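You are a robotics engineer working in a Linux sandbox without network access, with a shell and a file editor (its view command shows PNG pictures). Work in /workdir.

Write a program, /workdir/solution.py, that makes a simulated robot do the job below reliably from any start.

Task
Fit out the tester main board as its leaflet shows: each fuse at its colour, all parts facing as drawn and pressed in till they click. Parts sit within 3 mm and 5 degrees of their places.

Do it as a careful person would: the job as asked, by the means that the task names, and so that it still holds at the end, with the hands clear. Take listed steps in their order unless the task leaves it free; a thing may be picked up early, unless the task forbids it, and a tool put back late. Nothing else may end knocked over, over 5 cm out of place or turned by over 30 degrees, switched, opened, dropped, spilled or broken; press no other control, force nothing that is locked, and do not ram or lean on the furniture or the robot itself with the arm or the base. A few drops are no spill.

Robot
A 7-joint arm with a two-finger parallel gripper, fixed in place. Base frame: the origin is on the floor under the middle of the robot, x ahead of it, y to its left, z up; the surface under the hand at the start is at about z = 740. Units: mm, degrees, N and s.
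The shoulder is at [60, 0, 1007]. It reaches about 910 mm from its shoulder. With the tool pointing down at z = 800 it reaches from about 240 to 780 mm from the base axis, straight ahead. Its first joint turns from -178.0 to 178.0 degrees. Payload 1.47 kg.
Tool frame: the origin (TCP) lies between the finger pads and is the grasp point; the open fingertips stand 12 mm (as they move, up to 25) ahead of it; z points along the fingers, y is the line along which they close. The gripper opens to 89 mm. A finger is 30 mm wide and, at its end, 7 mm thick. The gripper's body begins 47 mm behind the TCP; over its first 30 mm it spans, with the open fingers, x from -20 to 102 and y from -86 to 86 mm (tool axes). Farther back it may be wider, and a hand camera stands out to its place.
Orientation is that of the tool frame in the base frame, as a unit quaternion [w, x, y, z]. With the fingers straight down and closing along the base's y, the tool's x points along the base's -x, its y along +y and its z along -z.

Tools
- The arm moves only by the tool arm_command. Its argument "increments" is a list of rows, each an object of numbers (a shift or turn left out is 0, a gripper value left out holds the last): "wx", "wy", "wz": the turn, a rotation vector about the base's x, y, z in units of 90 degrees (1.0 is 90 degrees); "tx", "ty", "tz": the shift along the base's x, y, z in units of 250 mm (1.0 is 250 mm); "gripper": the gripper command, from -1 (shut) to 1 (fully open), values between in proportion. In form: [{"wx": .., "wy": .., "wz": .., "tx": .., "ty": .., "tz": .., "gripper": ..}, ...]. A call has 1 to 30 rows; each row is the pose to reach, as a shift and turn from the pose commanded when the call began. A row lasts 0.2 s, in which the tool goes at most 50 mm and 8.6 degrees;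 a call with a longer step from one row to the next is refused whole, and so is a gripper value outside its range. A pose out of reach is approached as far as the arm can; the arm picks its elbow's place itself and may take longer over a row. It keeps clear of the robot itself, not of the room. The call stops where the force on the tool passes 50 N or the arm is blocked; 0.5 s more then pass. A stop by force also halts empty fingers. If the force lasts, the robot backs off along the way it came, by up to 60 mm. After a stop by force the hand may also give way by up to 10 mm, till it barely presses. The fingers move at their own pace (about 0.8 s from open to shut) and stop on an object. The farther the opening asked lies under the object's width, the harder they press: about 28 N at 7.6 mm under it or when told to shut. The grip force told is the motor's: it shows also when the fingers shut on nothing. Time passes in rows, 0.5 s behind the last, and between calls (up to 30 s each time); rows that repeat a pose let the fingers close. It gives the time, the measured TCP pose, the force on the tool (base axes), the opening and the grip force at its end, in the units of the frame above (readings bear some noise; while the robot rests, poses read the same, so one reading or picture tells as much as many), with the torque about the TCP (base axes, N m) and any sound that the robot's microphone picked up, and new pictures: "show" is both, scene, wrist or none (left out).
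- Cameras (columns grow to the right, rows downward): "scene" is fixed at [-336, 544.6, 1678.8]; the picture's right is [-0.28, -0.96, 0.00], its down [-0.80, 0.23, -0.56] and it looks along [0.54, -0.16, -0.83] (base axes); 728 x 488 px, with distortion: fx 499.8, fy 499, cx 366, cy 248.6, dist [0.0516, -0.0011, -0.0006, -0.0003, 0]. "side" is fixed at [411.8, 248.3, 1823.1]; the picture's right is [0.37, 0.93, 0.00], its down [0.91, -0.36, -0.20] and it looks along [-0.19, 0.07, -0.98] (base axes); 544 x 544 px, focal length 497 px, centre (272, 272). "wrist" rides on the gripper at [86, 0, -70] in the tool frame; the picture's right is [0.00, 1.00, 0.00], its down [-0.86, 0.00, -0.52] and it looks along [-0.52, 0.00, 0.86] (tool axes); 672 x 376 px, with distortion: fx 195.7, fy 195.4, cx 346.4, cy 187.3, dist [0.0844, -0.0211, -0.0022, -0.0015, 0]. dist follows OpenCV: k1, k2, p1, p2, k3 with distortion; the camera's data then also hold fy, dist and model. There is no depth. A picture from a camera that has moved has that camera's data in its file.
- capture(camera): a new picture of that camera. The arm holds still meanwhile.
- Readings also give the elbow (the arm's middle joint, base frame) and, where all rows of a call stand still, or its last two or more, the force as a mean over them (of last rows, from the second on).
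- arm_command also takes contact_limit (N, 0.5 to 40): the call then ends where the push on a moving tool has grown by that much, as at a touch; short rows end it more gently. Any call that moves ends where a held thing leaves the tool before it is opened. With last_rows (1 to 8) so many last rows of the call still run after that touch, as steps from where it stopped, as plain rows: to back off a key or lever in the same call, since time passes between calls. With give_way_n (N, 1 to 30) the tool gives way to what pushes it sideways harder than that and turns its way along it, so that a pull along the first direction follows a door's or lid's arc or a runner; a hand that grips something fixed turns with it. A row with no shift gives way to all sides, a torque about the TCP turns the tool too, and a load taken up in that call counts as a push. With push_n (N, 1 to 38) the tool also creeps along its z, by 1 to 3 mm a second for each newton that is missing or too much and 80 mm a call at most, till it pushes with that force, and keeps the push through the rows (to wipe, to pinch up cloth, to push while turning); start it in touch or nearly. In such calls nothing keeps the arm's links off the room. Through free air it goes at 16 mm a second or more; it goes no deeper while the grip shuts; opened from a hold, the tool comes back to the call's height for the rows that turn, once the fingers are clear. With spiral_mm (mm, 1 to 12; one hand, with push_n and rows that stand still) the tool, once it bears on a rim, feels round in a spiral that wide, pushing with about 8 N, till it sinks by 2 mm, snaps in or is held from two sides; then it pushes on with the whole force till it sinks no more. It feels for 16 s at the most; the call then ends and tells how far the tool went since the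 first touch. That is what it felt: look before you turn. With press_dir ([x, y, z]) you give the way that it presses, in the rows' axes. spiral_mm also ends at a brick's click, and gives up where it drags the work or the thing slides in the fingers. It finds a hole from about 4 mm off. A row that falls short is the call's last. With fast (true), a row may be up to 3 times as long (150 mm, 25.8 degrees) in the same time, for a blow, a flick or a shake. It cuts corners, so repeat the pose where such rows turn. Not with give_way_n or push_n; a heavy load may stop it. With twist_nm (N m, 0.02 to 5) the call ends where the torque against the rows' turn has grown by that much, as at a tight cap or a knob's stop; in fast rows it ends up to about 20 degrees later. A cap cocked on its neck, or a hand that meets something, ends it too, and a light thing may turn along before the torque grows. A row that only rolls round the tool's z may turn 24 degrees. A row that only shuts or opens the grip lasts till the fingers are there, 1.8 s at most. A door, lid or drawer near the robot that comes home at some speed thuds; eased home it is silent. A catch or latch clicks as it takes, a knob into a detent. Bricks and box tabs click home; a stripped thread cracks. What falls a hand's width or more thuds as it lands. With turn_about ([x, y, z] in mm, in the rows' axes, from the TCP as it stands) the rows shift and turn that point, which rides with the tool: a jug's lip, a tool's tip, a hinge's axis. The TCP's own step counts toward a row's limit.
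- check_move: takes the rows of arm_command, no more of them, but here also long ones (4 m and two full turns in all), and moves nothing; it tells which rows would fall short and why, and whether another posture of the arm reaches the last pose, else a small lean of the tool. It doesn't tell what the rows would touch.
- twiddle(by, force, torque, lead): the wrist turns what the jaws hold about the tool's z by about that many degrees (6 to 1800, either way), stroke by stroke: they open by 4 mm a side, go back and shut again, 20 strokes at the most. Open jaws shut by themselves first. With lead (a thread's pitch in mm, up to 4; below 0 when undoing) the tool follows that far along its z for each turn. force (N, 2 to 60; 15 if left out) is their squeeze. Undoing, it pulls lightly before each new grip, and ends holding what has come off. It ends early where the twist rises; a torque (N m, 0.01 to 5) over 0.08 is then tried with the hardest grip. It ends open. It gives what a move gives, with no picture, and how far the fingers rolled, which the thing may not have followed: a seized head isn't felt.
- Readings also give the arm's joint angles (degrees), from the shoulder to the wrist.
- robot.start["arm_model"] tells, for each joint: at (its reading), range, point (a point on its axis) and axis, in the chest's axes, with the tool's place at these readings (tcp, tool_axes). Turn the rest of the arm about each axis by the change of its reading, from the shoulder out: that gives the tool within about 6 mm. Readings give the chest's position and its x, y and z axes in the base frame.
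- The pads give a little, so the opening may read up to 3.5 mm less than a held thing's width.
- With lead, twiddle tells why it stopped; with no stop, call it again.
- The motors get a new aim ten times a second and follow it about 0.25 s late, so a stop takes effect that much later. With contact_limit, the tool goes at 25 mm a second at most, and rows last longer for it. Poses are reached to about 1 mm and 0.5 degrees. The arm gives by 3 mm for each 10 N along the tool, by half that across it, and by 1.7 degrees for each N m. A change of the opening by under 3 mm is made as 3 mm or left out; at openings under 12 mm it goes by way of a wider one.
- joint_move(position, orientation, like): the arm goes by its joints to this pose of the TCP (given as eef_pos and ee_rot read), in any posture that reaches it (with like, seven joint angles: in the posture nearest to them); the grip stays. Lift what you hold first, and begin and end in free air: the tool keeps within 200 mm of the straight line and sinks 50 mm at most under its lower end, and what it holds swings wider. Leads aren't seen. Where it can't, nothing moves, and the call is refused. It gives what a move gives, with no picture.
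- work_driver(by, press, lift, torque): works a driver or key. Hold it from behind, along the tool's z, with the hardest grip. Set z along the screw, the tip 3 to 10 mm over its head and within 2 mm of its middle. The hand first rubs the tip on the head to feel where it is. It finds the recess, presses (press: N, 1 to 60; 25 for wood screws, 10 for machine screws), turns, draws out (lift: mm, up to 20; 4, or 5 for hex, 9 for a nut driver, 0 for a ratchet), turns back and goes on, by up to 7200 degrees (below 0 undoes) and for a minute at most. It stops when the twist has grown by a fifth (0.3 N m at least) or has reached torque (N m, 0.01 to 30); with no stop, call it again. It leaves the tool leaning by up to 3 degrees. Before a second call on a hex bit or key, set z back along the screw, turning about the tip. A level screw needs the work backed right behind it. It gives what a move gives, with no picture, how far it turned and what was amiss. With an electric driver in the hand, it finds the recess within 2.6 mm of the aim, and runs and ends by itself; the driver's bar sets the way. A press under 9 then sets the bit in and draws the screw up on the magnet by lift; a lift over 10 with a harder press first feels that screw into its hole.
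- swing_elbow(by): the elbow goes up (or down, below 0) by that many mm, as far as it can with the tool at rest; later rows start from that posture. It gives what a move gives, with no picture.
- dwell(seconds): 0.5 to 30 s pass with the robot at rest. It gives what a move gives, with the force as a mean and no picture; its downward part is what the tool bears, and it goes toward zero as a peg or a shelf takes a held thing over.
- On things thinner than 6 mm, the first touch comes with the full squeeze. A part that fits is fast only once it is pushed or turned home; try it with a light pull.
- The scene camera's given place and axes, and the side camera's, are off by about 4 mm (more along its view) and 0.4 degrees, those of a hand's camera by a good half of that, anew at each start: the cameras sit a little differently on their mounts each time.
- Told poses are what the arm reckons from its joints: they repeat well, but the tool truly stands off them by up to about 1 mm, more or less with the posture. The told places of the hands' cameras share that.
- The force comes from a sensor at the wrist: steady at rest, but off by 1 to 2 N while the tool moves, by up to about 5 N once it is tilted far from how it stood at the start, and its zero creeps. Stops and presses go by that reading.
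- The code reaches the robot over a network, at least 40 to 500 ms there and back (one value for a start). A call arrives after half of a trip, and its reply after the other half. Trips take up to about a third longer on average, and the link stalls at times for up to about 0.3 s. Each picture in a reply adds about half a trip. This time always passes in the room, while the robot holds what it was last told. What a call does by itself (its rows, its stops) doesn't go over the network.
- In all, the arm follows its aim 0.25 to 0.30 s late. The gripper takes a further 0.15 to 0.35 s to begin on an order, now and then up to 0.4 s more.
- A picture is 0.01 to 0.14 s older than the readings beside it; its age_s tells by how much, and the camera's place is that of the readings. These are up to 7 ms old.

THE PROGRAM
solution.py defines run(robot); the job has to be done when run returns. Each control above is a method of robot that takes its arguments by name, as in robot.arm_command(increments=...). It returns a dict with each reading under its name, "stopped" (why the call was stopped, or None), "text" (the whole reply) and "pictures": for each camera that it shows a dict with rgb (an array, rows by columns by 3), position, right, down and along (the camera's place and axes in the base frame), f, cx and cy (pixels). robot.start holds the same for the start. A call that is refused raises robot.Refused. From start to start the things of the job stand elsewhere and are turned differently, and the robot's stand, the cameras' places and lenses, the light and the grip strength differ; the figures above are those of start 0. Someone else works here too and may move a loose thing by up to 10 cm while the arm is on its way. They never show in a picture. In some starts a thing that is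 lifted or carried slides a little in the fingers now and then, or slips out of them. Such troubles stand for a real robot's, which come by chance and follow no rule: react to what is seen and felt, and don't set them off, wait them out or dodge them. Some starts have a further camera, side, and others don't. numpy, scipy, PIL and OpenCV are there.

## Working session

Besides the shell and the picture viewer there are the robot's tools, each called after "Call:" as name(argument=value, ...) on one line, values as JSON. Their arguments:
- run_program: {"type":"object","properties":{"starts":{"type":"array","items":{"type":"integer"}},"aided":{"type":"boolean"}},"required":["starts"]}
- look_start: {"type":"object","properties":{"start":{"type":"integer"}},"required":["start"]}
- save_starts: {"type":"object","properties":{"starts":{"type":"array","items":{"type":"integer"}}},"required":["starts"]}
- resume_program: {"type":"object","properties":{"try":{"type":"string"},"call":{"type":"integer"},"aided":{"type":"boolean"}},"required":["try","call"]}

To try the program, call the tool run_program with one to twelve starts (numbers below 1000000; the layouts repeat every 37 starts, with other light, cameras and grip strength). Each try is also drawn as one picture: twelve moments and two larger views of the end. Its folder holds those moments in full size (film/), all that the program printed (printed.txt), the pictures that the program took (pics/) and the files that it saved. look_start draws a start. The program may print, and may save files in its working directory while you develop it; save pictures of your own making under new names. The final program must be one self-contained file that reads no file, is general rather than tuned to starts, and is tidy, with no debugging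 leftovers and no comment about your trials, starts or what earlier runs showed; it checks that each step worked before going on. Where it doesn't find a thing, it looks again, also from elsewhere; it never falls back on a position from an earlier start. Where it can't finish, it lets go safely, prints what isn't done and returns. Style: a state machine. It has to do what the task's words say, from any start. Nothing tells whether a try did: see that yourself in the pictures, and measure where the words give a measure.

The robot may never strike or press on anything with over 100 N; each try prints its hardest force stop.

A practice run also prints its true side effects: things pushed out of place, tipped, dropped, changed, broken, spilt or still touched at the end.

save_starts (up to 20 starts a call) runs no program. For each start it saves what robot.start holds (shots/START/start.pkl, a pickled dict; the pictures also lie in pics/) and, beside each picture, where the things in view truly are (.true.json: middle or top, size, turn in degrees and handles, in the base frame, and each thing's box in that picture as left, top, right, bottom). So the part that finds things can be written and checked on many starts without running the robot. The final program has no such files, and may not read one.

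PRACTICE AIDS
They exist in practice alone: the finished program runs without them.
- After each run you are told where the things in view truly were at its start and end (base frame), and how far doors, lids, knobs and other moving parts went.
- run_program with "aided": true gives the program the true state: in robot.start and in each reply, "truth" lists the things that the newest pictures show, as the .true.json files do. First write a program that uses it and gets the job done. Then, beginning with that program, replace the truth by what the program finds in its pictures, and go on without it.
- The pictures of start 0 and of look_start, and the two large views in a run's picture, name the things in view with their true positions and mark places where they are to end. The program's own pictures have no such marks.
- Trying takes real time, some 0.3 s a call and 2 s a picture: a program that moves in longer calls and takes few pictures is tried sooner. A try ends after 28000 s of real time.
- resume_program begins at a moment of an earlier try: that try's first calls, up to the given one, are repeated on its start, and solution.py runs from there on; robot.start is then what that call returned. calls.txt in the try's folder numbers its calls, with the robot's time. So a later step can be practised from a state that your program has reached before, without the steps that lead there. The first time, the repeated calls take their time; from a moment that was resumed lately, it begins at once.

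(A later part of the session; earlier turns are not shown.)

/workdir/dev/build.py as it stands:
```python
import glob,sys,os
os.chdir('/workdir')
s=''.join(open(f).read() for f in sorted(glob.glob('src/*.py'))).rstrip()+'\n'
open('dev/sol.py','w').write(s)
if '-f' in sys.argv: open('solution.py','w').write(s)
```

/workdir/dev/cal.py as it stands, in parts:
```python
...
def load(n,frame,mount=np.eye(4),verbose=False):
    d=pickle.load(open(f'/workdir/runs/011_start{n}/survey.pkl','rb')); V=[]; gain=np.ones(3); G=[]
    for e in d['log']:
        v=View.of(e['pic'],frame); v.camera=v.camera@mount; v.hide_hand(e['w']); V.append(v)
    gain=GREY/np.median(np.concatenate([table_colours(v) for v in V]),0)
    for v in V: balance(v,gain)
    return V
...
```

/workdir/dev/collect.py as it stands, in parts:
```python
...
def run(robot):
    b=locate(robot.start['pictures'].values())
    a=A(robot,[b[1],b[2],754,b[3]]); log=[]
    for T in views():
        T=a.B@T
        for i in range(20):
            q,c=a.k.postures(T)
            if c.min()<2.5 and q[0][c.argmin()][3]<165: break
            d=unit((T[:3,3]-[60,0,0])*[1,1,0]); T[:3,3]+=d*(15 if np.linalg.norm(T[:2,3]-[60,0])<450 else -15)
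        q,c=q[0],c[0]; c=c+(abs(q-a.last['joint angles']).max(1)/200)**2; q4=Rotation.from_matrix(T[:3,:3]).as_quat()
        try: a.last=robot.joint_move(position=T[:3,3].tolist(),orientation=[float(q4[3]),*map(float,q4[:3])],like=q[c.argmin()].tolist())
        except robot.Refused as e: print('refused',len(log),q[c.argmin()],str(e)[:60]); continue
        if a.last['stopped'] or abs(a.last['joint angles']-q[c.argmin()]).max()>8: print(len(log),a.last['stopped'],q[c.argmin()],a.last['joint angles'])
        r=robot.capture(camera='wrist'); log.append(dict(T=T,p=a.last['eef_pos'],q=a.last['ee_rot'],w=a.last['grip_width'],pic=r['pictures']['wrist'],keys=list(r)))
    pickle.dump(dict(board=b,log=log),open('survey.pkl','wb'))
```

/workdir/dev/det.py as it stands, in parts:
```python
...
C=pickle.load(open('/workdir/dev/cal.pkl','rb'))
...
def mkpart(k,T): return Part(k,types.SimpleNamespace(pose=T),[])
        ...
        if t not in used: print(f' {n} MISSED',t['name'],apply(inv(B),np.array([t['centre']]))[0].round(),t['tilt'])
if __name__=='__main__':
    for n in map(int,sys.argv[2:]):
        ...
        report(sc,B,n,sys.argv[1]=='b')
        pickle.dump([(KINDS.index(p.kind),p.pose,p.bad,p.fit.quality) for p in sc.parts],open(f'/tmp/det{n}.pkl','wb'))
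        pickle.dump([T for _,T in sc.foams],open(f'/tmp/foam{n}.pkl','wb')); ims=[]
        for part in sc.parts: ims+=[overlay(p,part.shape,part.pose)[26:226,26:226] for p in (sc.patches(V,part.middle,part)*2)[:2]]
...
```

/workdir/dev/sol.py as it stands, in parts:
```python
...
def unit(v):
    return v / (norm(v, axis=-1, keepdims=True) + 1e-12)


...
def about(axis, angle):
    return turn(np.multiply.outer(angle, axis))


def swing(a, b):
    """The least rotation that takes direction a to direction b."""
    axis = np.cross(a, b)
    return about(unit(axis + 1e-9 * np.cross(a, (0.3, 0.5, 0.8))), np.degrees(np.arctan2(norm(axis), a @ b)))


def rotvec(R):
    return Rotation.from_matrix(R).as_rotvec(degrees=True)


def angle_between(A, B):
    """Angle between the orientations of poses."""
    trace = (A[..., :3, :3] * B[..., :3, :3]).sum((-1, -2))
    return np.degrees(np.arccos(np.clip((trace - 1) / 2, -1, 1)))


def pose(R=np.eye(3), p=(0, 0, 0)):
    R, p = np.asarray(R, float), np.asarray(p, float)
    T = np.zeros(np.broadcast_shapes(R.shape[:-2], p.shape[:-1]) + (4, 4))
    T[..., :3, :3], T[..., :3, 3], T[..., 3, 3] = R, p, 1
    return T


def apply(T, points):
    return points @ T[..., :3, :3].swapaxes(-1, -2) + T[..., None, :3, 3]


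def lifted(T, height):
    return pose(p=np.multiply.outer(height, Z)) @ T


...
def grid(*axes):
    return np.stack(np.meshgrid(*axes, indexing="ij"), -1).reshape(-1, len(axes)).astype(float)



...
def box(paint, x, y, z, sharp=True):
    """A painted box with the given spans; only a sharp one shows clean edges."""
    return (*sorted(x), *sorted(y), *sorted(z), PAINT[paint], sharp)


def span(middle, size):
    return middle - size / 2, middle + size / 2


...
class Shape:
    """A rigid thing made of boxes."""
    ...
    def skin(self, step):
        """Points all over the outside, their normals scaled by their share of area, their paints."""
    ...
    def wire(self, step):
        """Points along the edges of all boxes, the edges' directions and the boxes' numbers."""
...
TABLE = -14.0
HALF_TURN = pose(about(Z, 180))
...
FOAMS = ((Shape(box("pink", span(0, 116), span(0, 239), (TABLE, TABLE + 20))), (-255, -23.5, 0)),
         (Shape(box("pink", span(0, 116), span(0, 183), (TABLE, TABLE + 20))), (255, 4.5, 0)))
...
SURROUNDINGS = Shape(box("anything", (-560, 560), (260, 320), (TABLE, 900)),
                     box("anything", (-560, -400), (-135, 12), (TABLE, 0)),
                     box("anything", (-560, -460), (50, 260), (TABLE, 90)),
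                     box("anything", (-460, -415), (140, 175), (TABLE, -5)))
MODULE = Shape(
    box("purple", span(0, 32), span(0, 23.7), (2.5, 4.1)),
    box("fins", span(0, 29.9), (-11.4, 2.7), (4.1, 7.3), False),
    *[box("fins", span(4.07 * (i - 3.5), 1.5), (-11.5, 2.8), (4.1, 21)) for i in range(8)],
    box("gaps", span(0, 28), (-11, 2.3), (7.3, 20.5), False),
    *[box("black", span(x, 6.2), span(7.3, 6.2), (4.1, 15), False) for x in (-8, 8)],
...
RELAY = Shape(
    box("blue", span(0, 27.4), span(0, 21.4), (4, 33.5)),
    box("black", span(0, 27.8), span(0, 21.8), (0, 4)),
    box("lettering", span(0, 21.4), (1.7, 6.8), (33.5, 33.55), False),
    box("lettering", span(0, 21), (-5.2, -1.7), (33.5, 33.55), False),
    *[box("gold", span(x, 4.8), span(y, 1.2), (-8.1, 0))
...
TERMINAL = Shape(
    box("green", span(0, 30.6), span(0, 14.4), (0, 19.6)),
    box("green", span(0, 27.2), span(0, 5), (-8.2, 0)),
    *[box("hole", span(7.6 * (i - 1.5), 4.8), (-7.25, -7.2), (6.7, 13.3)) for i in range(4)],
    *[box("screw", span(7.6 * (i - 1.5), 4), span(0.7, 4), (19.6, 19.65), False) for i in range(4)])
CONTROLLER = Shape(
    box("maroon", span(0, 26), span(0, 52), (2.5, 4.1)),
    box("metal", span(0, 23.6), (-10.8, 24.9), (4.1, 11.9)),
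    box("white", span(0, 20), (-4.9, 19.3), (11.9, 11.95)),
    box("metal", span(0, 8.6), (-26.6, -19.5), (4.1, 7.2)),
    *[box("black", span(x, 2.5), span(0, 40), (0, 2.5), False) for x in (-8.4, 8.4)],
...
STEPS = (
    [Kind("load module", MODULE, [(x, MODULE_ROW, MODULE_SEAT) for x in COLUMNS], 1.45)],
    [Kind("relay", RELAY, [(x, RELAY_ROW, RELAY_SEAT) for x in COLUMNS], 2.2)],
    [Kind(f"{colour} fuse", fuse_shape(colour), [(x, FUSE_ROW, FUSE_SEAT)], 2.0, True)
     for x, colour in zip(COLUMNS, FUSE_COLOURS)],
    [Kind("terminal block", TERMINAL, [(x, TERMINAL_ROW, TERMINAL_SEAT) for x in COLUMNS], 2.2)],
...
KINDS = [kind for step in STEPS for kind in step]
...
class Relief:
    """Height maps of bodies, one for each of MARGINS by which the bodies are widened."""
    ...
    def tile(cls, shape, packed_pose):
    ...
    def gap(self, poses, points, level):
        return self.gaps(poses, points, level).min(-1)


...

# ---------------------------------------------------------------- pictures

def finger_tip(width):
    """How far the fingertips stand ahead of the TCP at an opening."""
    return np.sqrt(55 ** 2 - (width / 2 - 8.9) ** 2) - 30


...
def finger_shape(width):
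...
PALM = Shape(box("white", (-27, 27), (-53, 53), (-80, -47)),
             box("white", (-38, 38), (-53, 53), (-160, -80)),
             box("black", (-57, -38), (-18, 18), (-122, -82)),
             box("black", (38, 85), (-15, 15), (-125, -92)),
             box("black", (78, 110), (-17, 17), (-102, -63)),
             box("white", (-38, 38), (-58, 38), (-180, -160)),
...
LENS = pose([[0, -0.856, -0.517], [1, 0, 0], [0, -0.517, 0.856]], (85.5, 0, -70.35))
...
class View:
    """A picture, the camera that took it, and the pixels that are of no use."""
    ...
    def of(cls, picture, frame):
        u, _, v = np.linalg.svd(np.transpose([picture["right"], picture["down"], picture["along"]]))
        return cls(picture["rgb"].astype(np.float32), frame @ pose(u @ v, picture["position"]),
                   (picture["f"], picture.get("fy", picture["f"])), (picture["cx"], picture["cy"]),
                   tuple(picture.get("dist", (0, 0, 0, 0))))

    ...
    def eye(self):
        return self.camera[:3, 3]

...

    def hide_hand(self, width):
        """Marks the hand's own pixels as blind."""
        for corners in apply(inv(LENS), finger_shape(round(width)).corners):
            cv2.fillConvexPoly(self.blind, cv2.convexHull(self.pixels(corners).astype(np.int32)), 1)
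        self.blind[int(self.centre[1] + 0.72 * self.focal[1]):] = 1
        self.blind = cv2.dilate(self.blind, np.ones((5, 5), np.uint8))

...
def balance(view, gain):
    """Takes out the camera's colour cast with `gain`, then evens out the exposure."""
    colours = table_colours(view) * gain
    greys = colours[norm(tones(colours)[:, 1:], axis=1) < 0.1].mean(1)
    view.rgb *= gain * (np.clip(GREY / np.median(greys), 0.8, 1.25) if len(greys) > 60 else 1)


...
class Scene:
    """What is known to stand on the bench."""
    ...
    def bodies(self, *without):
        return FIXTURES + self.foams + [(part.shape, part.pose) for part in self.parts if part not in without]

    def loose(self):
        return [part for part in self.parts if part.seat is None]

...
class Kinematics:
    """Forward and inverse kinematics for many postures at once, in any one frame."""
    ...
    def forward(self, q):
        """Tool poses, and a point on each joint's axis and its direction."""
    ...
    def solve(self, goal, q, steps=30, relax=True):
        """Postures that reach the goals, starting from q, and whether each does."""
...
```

```bash
cd /workdir; df -h . | tail -1; cat >> src/40_arm.py <<'E'

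@lru_cache(None)
def finger_points(width, opening):
    """Points on the space that the fingers' ends sweep as they shut from an opening to a width."""
    tip, inner, outer = finger_tip(width), width / 2 + 0.8, opening / 2
    pieces = (((-15.5, 15.5), (inner, outer + 7), (tip - 30, tip)),
              ((-10, 10), (outer + 7, outer + 15), (tip - 30, tip - 9)))
    shape = Shape(*[box("black", x, side * np.array(y), z) for x, y, z in pieces for side in (-1, 1)])
    return np.concatenate([shape.wire(5)[0], shape.corners.reshape(-1, 3)])


@lru_cache(None)
def body_points(opening):
    """Points on the rest of the hand."""
    links = finger_shape(opening)
    points = np.concatenate([PALM.skin(22)[0], PALM.wire(22)[0], PALM.corners.reshape(-1, 3),
                             links.corners.reshape(-1, 3), links.wire(20)[0]])
    points = points[points[:, 2] < -12]
    return points[np.unique(np.round(points / 9), axis=0, return_index=True)[1]]


def links_clear(joints, relief):
    """Whether the wrist and the forearm, given by the points on the joints' axes, are in free air."""
    ball = 55 * unit(grid((-1, 0, 1), (-1, 0, 1), (-1, -0.01)))
    mix = np.array([[0, 0, 1], [0, 1, 0], [0.15, 0.85, 0], [0.3, 0.7, 0]])
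    return (relief.gap(pose(p=mix @ joints[:, [3, 5, 6]]), ball, Relief.WIDE) > 5).all(1)


class Trouble(Exception):
    """A step did not go as planned."""


class Arm:
    """The robot, commanded in the bench frame."""
    CRUISE = 36

    def __init__(self, robot):
        self.robot, self.reply = robot, robot.start
        self.mount, self.gain, self.bias, self.load = np.eye(4), np.ones(3), np.zeros(3), np.zeros((0, 3))
        self.use_bench(np.eye(4))

    def use_bench(self, bench):
        self.bench, self.model = bench, Kinematics(self.robot.start, inv(bench))
        column = Shape(box("white", span(0, 170), span(0, 170), (-300, 70)))
        self.column = column, pose(self.model.chest[:3, :3], self.model.shoulder)

    @property
    def tool(self):
        rotation = Rotation.from_quat(np.roll(self.reply["ee_rot"], -1))
        return inv(self.bench) @ pose(rotation.as_matrix(), self.reply["eef_pos"] + self.bias)

    @property
    def joints(self):
        return np.array(self.reply["joint angles"])

    @property
    def width(self):
        return self.reply["grip_width"]

    @property
    def outline(self):
        """Points on the hand and on what it holds."""
        opening = round(self.width)
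        return np.concatenate([finger_points(opening, opening), body_points(opening), self.load])

    def look(self):
        """A new view from the hand's camera, whose place also corrects the told place of the tool."""
        view = View.of(self.robot.capture(camera="wrist")["pictures"]["wrist"], inv(self.bench))
        self.bias = self.bias + self.bench[:3, :3] @ (view.camera @ inv(LENS) - self.tool)[:3, 3]
        view.camera = view.camera @ self.mount
        view.hide_hand(self.width, inv(LENS @ self.mount))
        balance(view, self.gain)
        return view

    def command(self, rows, **options):
        self.reply = self.robot.arm_command(increments=rows, **options)
        return self.reply["stopped"]

    def grip(self, opening):
        self.command([{"gripper": float(np.clip(opening / 44.4 - 1, -1, 1))}])

    def line(self, goal, step=35, **options):
        """Moves straight; gives the reason if the robot stopped on the way."""
        shift = self.bench[:3, :3] @ (goal - self.tool)[:3, 3]
        spin = self.bench[:3, :3] @ rotvec(goal[:3, :3] @ self.tool[:3, :3].T)
        count = int(min(max(norm(shift) / step, norm(spin) / 8), 29)) + 1
        rows = np.outer(np.arange(1, count + 1) / count, np.r_[shift / 250, spin / 90]).tolist()
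        return self.command([dict(zip(("tx", "ty", "tz", "wx", "wy", "wz"), row)) for row in rows], **options)

    def push_down(self, force, **options):
        """Presses what is under the tool down, and tells whether a click was heard."""
        self.command([{"tz": 0.0}] * 4, push_n=force, press_dir=[0, 0, -1], **options)
        return any(line.startswith("heard") and ("snap" in line or "click" in line)
                   for line in self.reply["text"].splitlines())

    def at(self, goal, tolerance=2.5):
        return norm((goal - self.tool)[:3, 3]) < tolerance and angle_between(goal, self.tool) < tolerance

    def over(self, T, relief, outline=None):
        """The lowest pose straight over T that is well clear of everything."""
        outline = self.outline if outline is None else outline
        lowest = apply(T, outline)[:, 2].min()
        return lifted(T, max(0, self.CRUISE - lowest, 12 - relief.gap(T, outline, Relief.WIDE)))

    def rise(self, relief):
        goal = self.over(self.tool, relief)
        if not self.at(goal, 4):
            return self.line(goal, 20)

    def postures(self, goals, relief):
        """Several postures for each goal, and their strain (infinite where one fails or collides)."""
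        q, strain = self.model.postures(goals)
        clear = links_clear(self.model.forward(q.reshape(-1, 7))[1], relief).reshape(strain.shape)
        return q, np.where(clear, strain, np.inf)

    def routes(self, goal, posture):
        """Lists of postures to pass through on the way to a goal, the most direct first."""
        yield posture[None]
        for rise, shares in itertools.product((0, 25, 55, 90, 140, 200), ([0.5], [0, 1], [0.33, 0.67], [0, 0.5, 1])):
            shares = np.array(shares)[:, None]
            q = self.joints + shares * (posture - self.joints)
            places = self.tool[:3, 3] + shares * (goal - self.tool)[:3, 3] + rise * Z
            q, reached = self.model.solve(pose(self.model.forward(q)[0][:, :3, :3], places), q, 10, False)
            if reached.all():
                yield np.concatenate([q, posture[None]])

    def safe(self, route, relief, over_table):
        """Whether a route stays in free air and, if asked, keeps the tool over the table."""
        stops = np.concatenate([self.joints[None], route])
        q = np.concatenate([np.linspace(a, b, int(abs(b - a).max() / 2.5) + 3)[1:] for a, b in zip(stops, stops[1:])])
        tools, joints, _ = self.model.forward(q)
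        places, ends = tools[:, :2, 3], tools[[0, -1], :2, 3]
        low, high = np.minimum(ends.min(0) - 12, (-370, -140)), np.maximum(ends.max(0) + 12, (360, 170))
        if over_table and ((places < low) | (places > high)).any():
            return False
        lowest = apply(tools, self.outline)[..., 2].min()
        return (lowest > self.CRUISE - 14 and relief.gap(tools, self.outline, Relief.WIDE).min() > 4
                and links_clear(joints, relief).all())

    def travel(self, goal, posture, relief):
        """Goes through free air to a pose, in the posture nearest to a given one."""
        if self.rise(relief):
            raise Trouble("stopped while lifting")
        (posture,), (reached,) = self.model.solve(goal, posture[None], 12, False)
        for over_table in (True, False)[len(self.load) == 0:] * int(reached):
            for route in self.routes(goal, posture):
                if self.safe(route, relief, over_table):
                    stops = [*self.model.forward(route)[0][:-1], goal]
                    if all(self.swing_to(T, q) for T, q in zip(stops, route)):
                        return
        raise Trouble("no way there")

    def swing_to(self, goal, posture):
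        """Moves by the joints, unless the robot refuses."""
        goal = self.bench @ goal
        try:
            self.reply = self.robot.joint_move(
                position=(goal[:3, 3] - self.bias).tolist(), like=posture.tolist(),
                orientation=np.roll(Rotation.from_matrix(goal[:3, :3]).as_quat(), 1).tolist())
        except self.robot.Refused:
            return False
        if self.reply["stopped"]:
            raise Trouble("stopped on the way")
        return True

    def aim(self, tools, relief):
        """Goes to the handiest of some poses, or as low over it as is safe; tells whether it could."""
        tools = np.array([self.over(T, relief) for T in tools])
        q, strain = self.postures(tools, relief)
        cost = strain + (abs(q - self.joints).max(2) / 110) ** 2
        best = np.unravel_index(cost.argmin(), cost.shape)
        if strain[best] > 4:
            return False
        self.travel(tools[best[0]], q[best], relief)
        return True
E
cat > src/50_plan.py <<'E'


# ---------------------------------------------------------------- planning

GRASP = np.dtype([("pose", float, (4, 4)), ("attitude", int), ("span", int), ("width", float),
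                  ("hold", float), ("opening", int), ("score", float)])


@lru_cache(None)
def grasps_of(shape):
    """Ways to hold a shape by two opposite sides.

    Each has the tool's pose in the shape's frame, a number for its attitude, the shape's greatest
    span between the fingers, the width gripped, and the side of a square as large as the contact.
    """
    found = []
    for axis in range(3):
        cells = grid(*[[0] if a == axis else np.arange(shape.bounds[0, a] + 0.4, shape.bounds[1, a], 1.5) for a in range(3)])
        inside = np.delete((cells[:, None] > shape.low - 0.4) & (cells[:, None] < shape.high + 0.4), axis, 2).all(2)
        cells, inside = cells[inside.any(1)], inside[inside.any(1)]
        top, bottom = np.where(inside, shape.high[:, axis], -99).max(1), np.where(inside, shape.low[:, axis], 99).min(1)
        for angle in np.arange(0, 360, 7.5):
            across = np.eye(3)[axis]
            along = about(across, angle) @ np.roll(across, 1)
            side = np.cross(across, along)
            u, v = cells @ side, cells @ along
            offset, tip = grid(np.arange(-18, 19, 3.0), np.arange(5, 31, 1.5)).T
            middle, tip = offset + u[cells[:, 2] >= 0].mean(), tip + v.min()
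            margin = np.minimum(15.5 - abs(u - middle[:, None]), tip[:, None] - v)
            high, low = np.where(margin > -1.5, top, -99).max(1), np.where(margin > -1.5, bottom, 99).min(1)
            snug = np.exp(np.minimum((top - bottom) - (high - low)[:, None], 0) / 2)
            hold = 1.5 * np.sqrt((snug * np.clip(margin / 1.5 - 0.3, 0, 1) * (cells[:, 2] >= 0)).sum(1))
            places = (np.outer(middle, side) + np.outer(tip - finger_tip(np.clip(high - low, 0, 88)), along)
                      + np.outer(high + low, across) / 2)
            for sign in (1, -1):
                rows = np.zeros(len(hold), GRASP)
                rows["pose"] = pose(np.transpose([sign * side, sign * across, along]), places)
                rows["attitude"], rows["span"], rows["width"], rows["hold"] = len(found), round(shape.size[axis]), high - low, hold
                rows["score"] = 5 * np.minimum(hold / 18, 1) ** 0.5 - abs(offset) / 25 - (tip - v.min()) / 60 - (0, 0.7, 2)[axis]
                found.append(rows[hold > 4.5])
    return np.concatenate(found)


def way_out(tools):
    """The steepest way up that open fingers can take without brushing what stands between them."""
    return unit(Z - tools[..., 2, 1, None] * tools[..., :3, 1])


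def room(relief, tools, spans, openings):
    """A score for the room that the hand has at each pose; minus infinity where it does not fit."""
    scores = np.full(len(tools), -np.inf)
    upright = (tools[:, 2, 2] < -0.34) & (abs(tools[:, 2, 1]) < 0.75)
    for width, opening in set(zip(spans[upright], openings[upright])):
        fingers, body = finger_points(width, opening), body_points(opening)
        each = np.flatnonzero(upright & (spans == width) & (openings == opening))
        tight = relief.gap(tools[each], fingers, Relief.TIGHT)
        slanted = np.flatnonzero(abs(tools[each, 2, 1]) > 0.08)
        for back in (8, 16, 25):
            backed = pose(p=back * way_out(tools[each[slanted]])) @ tools[each[slanted]]
            tight[slanted] = np.minimum(tight[slanted], relief.gap(backed, fingers, Relief.TIGHT))
        each, tight = each[tight > 0.6], tight[tight > 0.6]
        clearance = relief.gap(tools[each], body, Relief.ROOMY)
        each, tight, clearance = (values[clearance > 4] for values in (each, tight, clearance))
        scores[each] = (np.minimum(tight, 3) / 3 + np.minimum(clearance, 16) / 12
                        + 1.5 * (relief.gap(tools[each], fingers, Relief.SNUG) > 0.5)
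                        + 0.5 * (relief.gap(tools[each], fingers, Relief.ROOMY) > 0.5)
                        - 1.5 * (1 + tools[each, 2, 2]) - 4 * tools[each, 2, 1] ** 2 - 4.33)
    return scores


def best_of_each(groups, scores, count):
    """The numbers of the best member of each group, the best first."""
    order = np.argsort(-scores)[:np.isfinite(scores).sum()]
    return order[np.sort(np.unique(groups[order], return_index=True)[1])][:count]


class Plan:
    """To take a part with a grasp and bring it to a goal, which is a seat or a place on the table."""

    def __init__(self, part, grasp, goal, seat, postures, score):
        self.part, self.grasp, self.goal, self.seat, self.score = part, grasp, goal, seat, score
        self.pick_posture, self.place_posture = postures


class Planner:
    """Finds ways to move one part."""
    RELEASE = 8

    def __init__(self, arm, scene, part):
        self.arm, self.scene, self.part, self.shape = arm, scene, part, part.shape
        self.relief = Relief(scene.bodies(part) + [(SURROUNDINGS, np.eye(4)), arm.column])
        self.picks, self.postures = self.find_picks()

    def find_picks(self):
        """The grasps that the arm can take on the part where it lies, and a posture for each attitude."""
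        grasps = grasps_of(self.shape).copy()
        tools, fits = self.part.pose @ grasps["pose"], np.full(len(grasps), -np.inf)
        for play, cost in ((14, 0), (8, 0.6), (4, 1.6)):
            tight = np.flatnonzero(fits < -1.2 - cost)
            score = room(self.relief, tools[tight], grasps["span"][tight], grasps["span"][tight] + play) - cost
            better = tight[score > fits[tight]]
            fits[better], grasps["opening"][better] = score[score > fits[tight]], grasps["span"][better] + play
        grasps["score"] += fits
        for failed in self.part.failed_grasps:
            grasps["score"] -= 2 * np.exp(-(angle_between(tools, failed) / 25) ** 2)
        leaders = best_of_each(grasps["attitude"], grasps["score"], 90)
        if not len(leaders):
            return grasps[:0], {}
        q, strain = self.arm.postures(tools[leaders], self.relief)
        cost = np.full(grasps["attitude"].max() + 1, np.inf)
        cost[grasps["attitude"][leaders]] = strain.min(1)
        grasps["score"] -= cost[grasps["attitude"]]
        postures = dict(zip(grasps["attitude"][leaders], q[np.arange(len(q)), strain.argmin(1)]))
        return grasps[np.isfinite(grasps["score"])], postures

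    def best(self, grasps, goals, scores, groups, seat=None):
        """The best plan among pairs of a grasp and a goal, once the room and the reach there count."""
        tools = goals @ grasps["pose"]
        scores = scores + room(self.relief, tools, grasps["span"], grasps["span"] + self.RELEASE)
        leaders = best_of_each(groups, scores, 36)
        if len(leaders):
            q, strain = self.arm.postures(tools[leaders], self.relief)
            first = np.array([self.postures[attitude] for attitude in grasps["attitude"][leaders]])
            total = scores[leaders, None] - strain - (abs(q - first[:, None]).max(2) / 250) ** 2
            i, j = np.unravel_index(total.argmax(), total.shape)
            if np.isfinite(total[i, j]):
                return Plan(self.part, grasps[leaders[i]], goals[leaders[i]], seat, (first[i], q[i, j]), total[i, j])

    def insertion(self, seats, least):
        """A plan that takes the part straight to one of some seats, or None if none scores enough."""
        others = Relief([(part.shape, part.pose) for part in self.scene.loose() if part is not self.part])
        firm = self.picks[(self.picks["hold"] > 6.5) & (self.picks["score"] > least)]
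        turns = [np.eye(4), HALF_TURN][:1 + self.part.kind.reversible]
        grasps, flip = np.tile(firm, len(turns)), np.repeat(np.arange(len(turns)), len(firm))
        for seat in seats:
            if others.gap(seat, self.shape.skin(4.5)[0], Relief.SNUG) > 0:
                plan = self.best(grasps, (seat @ turns)[flip], grasps["score"], 2 * grasps["attitude"] + flip, seat)
                if plan and plan.score > least:
                    return plan

    def spots(self):
        """Places on the bare table, well apart, and a score for each."""
        free = cv2.distanceTransform((self.relief.height[0] < TABLE + 1).astype(np.uint8), cv2.DIST_L2, 5)
        places = grid(np.arange(-375, 361, 5), np.arange(-150, 181, 5))
        clear = free[tuple((places - Relief.CORNER).astype(int).T)]
        reach = norm(places - self.arm.model.shoulder[:2], axis=1)
        scores = (np.minimum(clear, 45) / 12 - (np.maximum(abs(reach - 460) - 90, 0) / 100) ** 2
                  - np.maximum(-125 - places[:, 1], 0) / 40 - norm(places - self.part.middle[:2], axis=1) / 900 - 3.75)
        scores[(clear < self.shape.size.max() / 2 + 6) | (places[:, 1] > 50) & (abs(places[:, 0]) < 260)] = -np.inf
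        chosen = []
        while len(chosen) < 6 and np.isfinite(scores.max()):
            chosen.append((places[scores.argmax()], scores.max()))
            scores[norm(places - chosen[-1][0], axis=1) < 70] = -np.inf
        return chosen

    def parking(self, downs, least):
        """A plan that sets the part down on the table with one of some directions pointing down."""
        options, spots = [], self.spots()
        for down in downs:
            rest = pose(swing(down, -Z))
            rest[:3, 3] = -rest[:3, :3] @ self.shape.middle
            rest = lifted(rest, TABLE - self.shape.lowest(rest))
            scores = self.picks["score"] + room(bare_table(), rest @ self.picks["pose"], self.picks["span"], self.picks["span"] + self.RELEASE)
            for i, (place, worth), yaw in itertools.product(best_of_each(self.picks["attitude"], scores, 8), spots, range(0, 360, 30)):
                options.append((i, pose(about(Z, yaw), (*place, 0)) @ rest, worth))
        if options:
            each, goals, worth = map(np.array, zip(*options))
            lottery = np.random.default_rng(len(self.part.failed_grasps)).random(len(each))
            plan = self.best(self.picks[each], goals, self.picks["score"][each] + worth + 0.3 * lottery, np.arange(len(each)))
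            if plan and plan.score > least:
                return plan

    def plan(self, seats, least, must_move):
        """Straight to a seat if possible, else to the table in a way that brings the part nearer to upright."""
        rests, down = self.shape.rests, -self.part.pose[2, :3]
        rests = rests[abs(rests).max(1) > 0.97]
        turns_left = np.round(rests[:, 2] + 1) + 0.1 * (abs(rests[:, 0]) > 0.5)
        plan = self.insertion(seats, least) if seats and len(self.picks) else None
        for turns in np.unique(turns_left):
            if plan is None and len(self.picks) and (must_move or turns < down[2] + 0.6):
                plan = self.parking(rests[turns_left == turns], least)
        return plan


@lru_cache(None)
def bare_table():
    return Relief([])
E
python3 - <<'E'
s=open('/workdir/src/30_view.py').read()
s=s.replace('''    def hide_hand(self, width):
        """Marks the hand's own pixels as blind."""
        for corners in apply(inv(LENS), finger_shape(round(width)).corners):''','''    def hide_hand(self, width, tool=inv(LENS)):
        """Marks the hand's own pixels as blind; `tool` is its pose in the camera's frame."""
        for corners in apply(tool, finger_shape(round(width)).corners):''')
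open('/workdir/src/30_view.py','w').write(s)
E
cat > dev/pl.py <<'E'
from det import *
class FakeRobot:
    def __init__(s,n): s.start=pickle.load(open(f'/workdir/shots/{n}/start.pkl','rb'))
def world(n):
    arm=Arm(FakeRobot(n)); arm.use_bench(C[n][0]); sc=Scene(); sc.foams=[(S,T) for (S,_),T in zip(FOAMS,pickle.load(open(f'/tmp/foam{n}.pkl','rb')))]
    sc.parts=[mkpart(KINDS[k],T) for k,T,bad,q in pickle.load(open(f'/tmp/det{n}.pkl','rb'))]; return arm,sc
def desc(p):
    g=p.grasp; a=p.part.pose@g['pose']; b=p.goal@g['pose']; lean=lambda T:f"{np.degrees(np.arccos(-T[2,2]))*np.sign(T[2,0]+1e-6):.0f}"
    return f"{'xyz'[abs(g['pose'][:3,1]).argmax()]} h{g['hold']:.0f} +{g['opening']-g['span']} {lean(a)}>{lean(b)} s{p.score:.1f} "+('IN' if p.seat is not None else f"park{p.goal[:2,3].round().astype(int).tolist()} up{p.goal[2,:3].round().astype(int).tolist()}".replace(' ',''))
if __name__=='__main__':
    for n in map(int,sys.argv[2:]):
        arm,sc=world(n); t=time.time(); moves=0
        for step in STEPS:
            for it in range(30):
                free=lambda k:[s for s in k.seats if not any(p.seat is s for p in sc.parts)]
                due=[p for p in sc.loose() if p.kind in step]
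                if not due: break
                onb=[p for p in sc.loose() if abs(p.middle[0])<150 and -92<p.middle[1]<120]
                plan=None
                for least,must in ((-1,False),(-6,True)):
                    for p in onb+[p for p in due if p not in onb]:
                        plan=Planner(arm,sc,p).plan(free(p.kind) if p in due else [],least,must or p in onb)
                        if plan: break
                        print(n,'  no plan',least,p.kind.name,p.middle.round(),p.pose[2,:3].round(1))
                    if plan: break
                if not plan: [sc.parts.remove(p) for p in due]; print(n,'STUCK'); continue
                if sys.argv[1]=='a' or plan.score<0.5: print(n,p.kind.name[-8:],p.middle.round().astype(int),p.pose[2,:3].round(1),desc(plan))
                p.pose,p.seat=plan.goal,plan.seat; moves+=1; sc.parts.remove(p); sc.parts.insert(0,p)
        print(n,'moves',moves,'time',round(time.time()-t))
E
cd dev; python3 build.py; export OMP_NUM_THREADS=1 OPENBLAS_NUM_THREADS=1; python3 -c "
from sol import *
import time
for S in (MODULE,RELAY,TERMINAL,CONTROLLER,KINDS[2].shape):
    t=time.time(); print(len(grasps_of(S)),time.time()-t)
print(len(finger_points(30,44)),len(body_points(44)))"; timeout 550 python3 pl.py a 0
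```

```text
/dev/vda        252G  2.4G   79G   3% /
41060 0.1931767463684082
51440 0.18918085098266602
57116 0.15519404411315918
39830 0.21216130256652832
51622 0.12672924995422363
264 718
0 relay [-90 -79  11] [ 0.  1. -0.] x h7 +14 -23>67 s0.8 park[360,-90]up[0,0,1]
0 relay [-29  95   9] [ 0.9 -0.  -0.5] y h19 +14 1>-30 s2.3 park[157,-125]up[1,0,0]
0 d module [337  74   0] [0. 0. 1.] x h14 +14 0>0 s3.1 IN
0   no plan -1 load module [258. 151.   0.] [-0.  0.  1.]
0 d module [344 -31   0] [-0.  0.  1.] x h9 +14 8>8 s3.2 IN
0   no plan -1 load module [258. 151.   0.] [-0.  0.  1.]
0 d module [  74 -119    0] [-0. -0.  1.] x h14 +14 -7>-8 s2.7 IN
0   no plan -1 load module [258. 151.   0.] [-0.  0.  1.]
0 d module [258 151   0] [-0.  0.  1.] x h13 +14 -7>-8 s3.9 park[360,75]up[0,0,1]
0 d module [360  75   0] [0. 0. 1.] x h14 +14 8>8 s3.5 IN
0 relay [ 170 -125    0] [ 1.  0. -0.] y h15 +14 53>-38 s-0.1 IN
0 relay [360 -90   7] [0. 0. 1.] x h19 +14 -8>-8 s4.1 IN
0 relay [ -69 -135   -3] [ 0.  1. -0.] x h16 +14 -30>60 s2.1 park[360,55]up[0,0,1]
0 relay [360  55   7] [0. 0. 1.] x h19 +14 -8>-8 s4.0 IN
0   no plan -1 relay [-340.  -62.   -3.] [-0.  1. -0.]
0 relay [-340  -62   -3] [-0.  1. -0.] x h6 +4 -30>60 s-4.7 park[360,80]up[0,0,1]
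0 relay [360  80   7] [0. 0. 1.] x h18 +14 0>0 s4.6 IN
0 red fuse [-287  -15   10] [-0.  0.  1.] x h11 +14 1>0 s3.6 IN
0   no plan -1 yellow fuse [-165. -171.  -10.] [-0.  1.  0.]
0   no plan -1 orange fuse [-336. -123.  -10.] [ 0. -1.  0.]
0   no plan -1 green fuse [-234. -181.  -10.] [-0.  1.  0.]
0 low fuse [-165 -171  -10] [-0.  1.  0.] x h8 +14 -5>-4 s3.1 park[-148,-134]up[0,1,0]
0   no plan -1 yellow fuse [-150. -130.  -11.] [0.  1.  0.1]
0   no plan -1 orange fuse [-336. -123.  -10.] [ 0. -1.  0.]
0   no plan -1 green fuse [-234. -181.  -10.] [-0.  1.  0.]
0 low fuse [-150 -130  -11] [0.  1.  0.1] x h8 +14 -4>-4 s3.0 park[-148,-134]up[0,1,0]
0   no plan -1 yellow fuse [-150. -130.  -11.] [0.  1.  0.1]
0   no plan -1 orange fuse [-336. -123.  -10.] [ 0. -1.  0.]
0   no plan -1 green fuse [-234. -181.  -10.] [-0.  1.  0.]
0 low fuse [-150 -130  -11] [0.  1.  0.1] x h8 +14 -4>-4 s3.0 park[-148,-134]up[0,1,0]
0   no plan -1 yellow fuse [-150. -130.  -11.] [0.  1.  0.1]
0   no plan -1 orange fuse [-336. -123.  -10.] [ 0. -1.  0.]
0   no plan -1 green fuse [-234. -181.  -10.] [-0.  1.  0.]
0 low fuse [-150 -130  -11] [0.  1.  0.1] x h8 +14 -4>-4 s3.0 park[-148,-134]up[0,1,0]
0   no plan -1 yellow fuse [-150. -130.  -11.] [0.  1.  0.1]
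0   no plan -1 orange fuse [-336. -123.  -10.] [ 0. -1.  0.]
0   no plan -1 green fuse [-234. -181.  -10.] [-0.  1.  0.]
0 low fuse [-150 -130  -11] [0.  1.  0.1] x h8 +14 -4>-4 s3.0 park[-148,-134]up[0,1,0]
0   no plan -1 yellow fuse [-150. -130.  -11.] [0.  1.  0.1]
0   no plan -1 orange fuse [-336. -123.  -10.] [ 0. -1.  0.]
0   no plan -1 green fuse [-234. -181.  -10.] [-0.  1.  0.]
0 low fuse [-150 -130  -11] [0.  1.  0.1] x h8 +14 -4>-4 s3.0 park[-148,-134]up[0,1,0]
0   no plan -1 yellow fuse [-150. -130.  -11.] [0.  1.  0.1]
0   no plan -1 orange fuse [-336. -123.  -10.] [ 0. -1.  0.]
0   no plan -1 green fuse [-234. -181.  -10.] [-0.  1.  0.]
0 low fuse [-150 -130  -11] [0.  1.  0.1] x h8 +14 -4>-4 s3.0 park[-148,-134]up[0,1,0]
0   no plan -1 yellow fuse [-150. -130.  -11.] [0.  1.  0.1]
0   no plan -1 orange fuse [-336. -123.  -10.] [ 0. -1.  0.]
0   no plan -1 green fuse [-234. -181.  -10.] [-0.  1.  0.]
0 low fuse [-150 -130  -11] [0.  1.  0.1] x h8 +14 -4>-4 s3.0 park[-148,-134]up[0,1,0]
0   no plan -1 yellow fuse [-150. -130.  -11.] [0.  1.  0.1]
0   no plan -1 orange fuse [-336. -123.  -10.] [ 0. -1.  0.]
0   no plan -1 green fuse [-234. -181.  -10.] [-0.  1.  0.]
0 low fuse [-150 -130  -11] [0.  1.  0.1] x h8 +14 -4>-4 s3.0 park[-148,-134]up[0,1,0]
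0   no plan -1 yellow fuse [-150. -130.  -11.] [0.  1.  0.1]
0   no plan -1 orange fuse [-336. -123.  -10.] [ 0. -1.  0.]
0   no plan -1 green fuse [-234. -181.  -10.] [-0.  1.  0.]
0 low fuse [-150 -130  -11] [0.  1.  0.1] x h8 +14 -4>-4 s3.0 park[-148,-134]up[0,1,0]
0   no plan -1 yellow fuse [-150. -130.  -11.] [0.  1.  0.1]
0   no plan -1 orange fuse [-336. -123.  -10.] [ 0. -1.  0.]
0   no plan -1 green fuse [-234. -181.  -10.] [-0.  1.  0.]
0 low fuse [-150 -130  -11] [0.  1.  0.1] x h8 +14 -4>-4 s3.0 park[-148,-134]up[0,1,0]
0   no plan -1 yellow fuse [-150. -130.  -11.] [0.  1.  0.1]
0   no plan -1 orange fuse [-336. -123.  -10.] [ 0. -1.  0.]
0   no plan -1 green fuse [-234. -181.  -10.] [-0.  1.  0.]
0 low fuse [-150 -130  -11] [0.  1.  0.1] x h8 +14 -4>-4 s3.0 park[-148,-134]up[0,1,0]
0   no plan -1 yellow fuse [-150. -130.  -11.] [0.  1.  0.1]
0   no plan -1 orange fuse [-336. -123.  -10.] [ 0. -1.  0.]
0   no plan -1 green fuse [-234. -181.  -10.] [-0.  1.  0.]
0 low fuse [-150 -130  -11] [0.  1.  0.1] x h8 +14 -4>-4 s3.0 park[-148,-134]up[0,1,0]
0   no plan -1 yellow fuse [-150. -130.  -11.] [0.  1.  0.1]
0   no plan -1 orange fuse [-336. -123.  -10.] [ 0. -1.  0.]
0   no plan -1 green fuse [-234. -181.  -10.] [-0.  1.  0.]
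0 low fuse [-150 -130  -11] [0.  1.  0.1] x h8 +14 -4>-4 s3.0 park[-148,-134]up[0,1,0]
0   no plan -1 yellow fuse [-150. -130.  -11.] [0.  1.  0.1]
0   no plan -1 orange fuse [-336. -123.  -10.] [ 0. -1.  0.]
0   no plan -1 green fuse [-234. -181.  -10.] [-0.  1.  0.]
0 low fuse [-150 -130  -11] [0.  1.  0.1] x h8 +14 -4>-4 s3.0 park[-148,-134]up[0,1,0]
0   no plan -1 yellow fuse [-150. -130.  -11.] [0.  1.  0.1]
0   no plan -1 orange fuse [-336. -123.  -10.] [ 0. -1.  0.]
0   no plan -1 green fuse [-234. -181.  -10.] [-0.  1.  0.]
0 low fuse [-150 -130  -11] [0.  1.  0.1] x h8 +14 -4>-4 s3.0 park[-148,-134]up[0,1,0]
0   no plan -1 yellow fuse [-150. -130.  -11.] [0.  1.  0.1]
0   no plan -1 orange fuse [-336. -123.  -10.] [ 0. -1.  0.]
0   no plan -1 green fuse [-234. -181.  -10.] [-0.  1.  0.]
0 low fuse [-150 -130  -11] [0.  1.  0.1] x h8 +14 -4>-4 s3.0 park[-148,-134]up[0,1,0]
0   no plan -1 yellow fuse [-150. -130.  -11.] [0.  1.  0.1]
0   no plan -1 orange fuse [-336. -123.  -10.] [ 0. -1.  0.]
0   no plan -1 green fuse [-234. -181.  -10.] [-0.  1.  0.]
0 low fuse [-150 -130  -11] [0.  1.  0.1] x h8 +14 -4>-4 s3.0 park[-148,-134]up[0,1,0]
0   no plan -1 yellow fuse [-150. -130.  -11.] [0.  1.  0.1]
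0   no plan -1 orange fuse [-336. -123.  -10.] [ 0. -1.  0.]
0   no plan -1 green fuse [-234. -181.  -10.] [-0.  1.  0.]
0 low fuse [-150 -130  -11] [0.  1.  0.1] x h8 +14 -4>-4 s3.0 park[-148,-134]up[0,1,0]
0   no plan -1 yellow fuse [-150. -130.  -11.] [0.  1.  0.1]
0   no plan -1 orange fuse [-336. -123.  -10.] [ 0. -1.  0.]
0   no plan -1 green fuse [-234. -181.  -10.] [-0.  1.  0.]
0 low fuse [-150 -130  -11] [0.  1.  0.1] x h8 +14 -4>-4 s3.0 park[-148,-134]up[0,1,0]
0   no plan -1 yellow fuse [-150. -130.  -11.] [0.  1.  0.1]
0   no plan -1 orange fuse [-336. -123.  -10.] [ 0. -1.  0.]
0   no plan -1 green fuse [-234. -181.  -10.] [-0.  1.  0.]
0 low fuse [-150 -130  -11] [0.  1.  0.1] x h8 +14 -4>-4 s3.0 park[-148,-134]up[0,1,0]
0   no plan -1 yellow fuse [-150. -130.  -11.] [0.  1.  0.1]
0   no plan -1 orange fuse [-336. -123.  -10.] [ 0. -1.  0.]
0   no plan -1 green fuse [-234. -181.  -10.] [-0.  1.  0.]
0 low fuse [-150 -130  -11] [0.  1.  0.1] x h8 +14 -4>-4 s3.0 park[-148,-134]up[0,1,0]
0   no plan -1 yellow fuse [-150. -130.  -11.] [0.  1.  0.1]
0   no plan -1 orange fuse [-336. -123.  -10.] [ 0. -1.  0.]
0   no plan -1 green fuse [-234. -181.  -10.] [-0.  1.  0.]
0 low fuse [-150 -130  -11] [0.  1.  0.1] x h8 +14 -4>-4 s3.0 park[-148,-134]up[0,1,0]
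0   no plan -1 yellow fuse [-150. -130.  -11.] [0.  1.  0.1]
0   no plan -1 orange fuse [-336. -123.  -10.] [ 0. -1.  0.]
0   no plan -1 green fuse [-234. -181.  -10.] [-0.  1.  0.]
0 low fuse [-150 -130  -11] [0.  1.  0.1] x h8 +14 -4>-4 s3.0 park[-148,-134]up[0,1,0]
0   no plan -1 yellow fuse [-150. -130.  -11.] [0.  1.  0.1]
0   no plan -1 orange fuse [-336. -123.  -10.] [ 0. -1.  0.]
0   no plan -1 green fuse [-234. -181.  -10.] [-0.  1.  0.]
0 low fuse [-150 -130  -11] [0.  1.  0.1] x h8 +14 -4>-4 s3.0 park[-148,-134]up[0,1,0]
0   no plan -1 yellow fuse [-150. -130.  -11.] [0.  1.  0.1]
0   no plan -1 orange fuse [-336. -123.  -10.] [ 0. -1.  0.]
0   no plan -1 green fuse [-234. -181.  -10.] [-0.  1.  0.]
0 low fuse [-150 -130  -11] [0.  1.  0.1] x h8 +14 -4>-4 s3.0 park[-148,-134]up[0,1,0]
0   no plan -1 yellow fuse [-150. -130.  -11.] [0.  1.  0.1]
0   no plan -1 orange fuse [-336. -123.  -10.] [ 0. -1.  0.]
0   no plan -1 green fuse [-234. -181.  -10.] [-0.  1.  0.]
0 low fuse [-150 -130  -11] [0.  1.  0.1] x h8 +14 -4>-4 s3.0 park[-148,-134]up[0,1,0]
0   no plan -1 yellow fuse [-150. -130.  -11.] [0.  1.  0.1]
0   no plan -1 orange fuse [-336. -123.  -10.] [ 0. -1.  0.]
0   no plan -1 green fuse [-234. -181.  -10.] [-0.  1.  0.]
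0 low fuse [-150 -130  -11] [0.  1.  0.1] x h8 +14 -4>-4 s3.0 park[-148,-134]up[0,1,0]
0   no plan -1 yellow fuse [-150. -130.  -11.] [0.  1.  0.1]
0   no plan -1 orange fuse [-336. -123.  -10.] [ 0. -1.  0.]
0   no plan -1 green fuse [-234. -181.  -10.] [-0.  1.  0.]
0 low fuse [-150 -130  -11] [0.  1.  0.1] x h8 +14 -4>-4 s3.0 park[-148,-134]up[0,1,0]
0   no plan -1 terminal block [  -6. -109.   -7.] [-0.  1. -0.]
0   no plan -1 terminal block [ 115. -169.   -7.] [ 0.  1. -0.]
0 al block [ 338 -148   -7] [0. 1. 0.] x h8 +14 -30>60 s0.7 park[360,-55]up[0,0,1]
0 al block [360 -55   0] [0. 0. 1.] y h18 +14 -8>-8 s3.8 IN
0   no plan -1 terminal block [  -6. -109.   -7.] [-0.  1. -0.]
0   no plan -1 terminal block [ 115. -169.   -7.] [ 0.  1. -0.]
0 al block [346 153  -7] [ 0.  1. -0.] x h8 +14 53>-37 s0.4 IN
0   no plan -1 terminal block [  -6. -109.   -7.] [-0.  1. -0.]
0   no plan -1 terminal block [ 115. -169.   -7.] [ 0.  1. -0.]
0 al block [  -6 -109   -7] [-0.  1. -0.] x h7 +14 0>0 s1.7 park[-30,-141]up[0,1,0]
0   no plan -1 terminal block [ -30. -135.   -7.] [0. 1. 0.]
0   no plan -1 terminal block [ 115. -169.   -7.] [ 0.  1. -0.]
0 al block [ -30 -135   -7] [0. 1. 0.] x h14 +14 0>0 s4.2 park[-27,-140]up[0,1,0]
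0 al block [ -30 -135   -7] [0. 1. 0.] x h9 +14 -23>67 s0.8 park[360,-55]up[0,0,1]
0 al block [360 -55   0] [0. 0. 1.] y h18 +14 -8>-8 s3.8 IN
0   no plan -1 terminal block [ 115. -169.   -7.] [ 0.  1. -0.]
0 al block [ 115 -169   -7] [ 0.  1. -0.] x h8 +14 -38>52 s-4.9 park[360,15]up[0,0,1]
0 al block [360  15   0] [0. 0. 1.] y h18 +14 -8>-8 s3.7 IN
0 ntroller [-348  150   -5] [-0. -0.  1.] x h7 +14 -15>-15 s1.4 IN
0 moves 53 time 39
```

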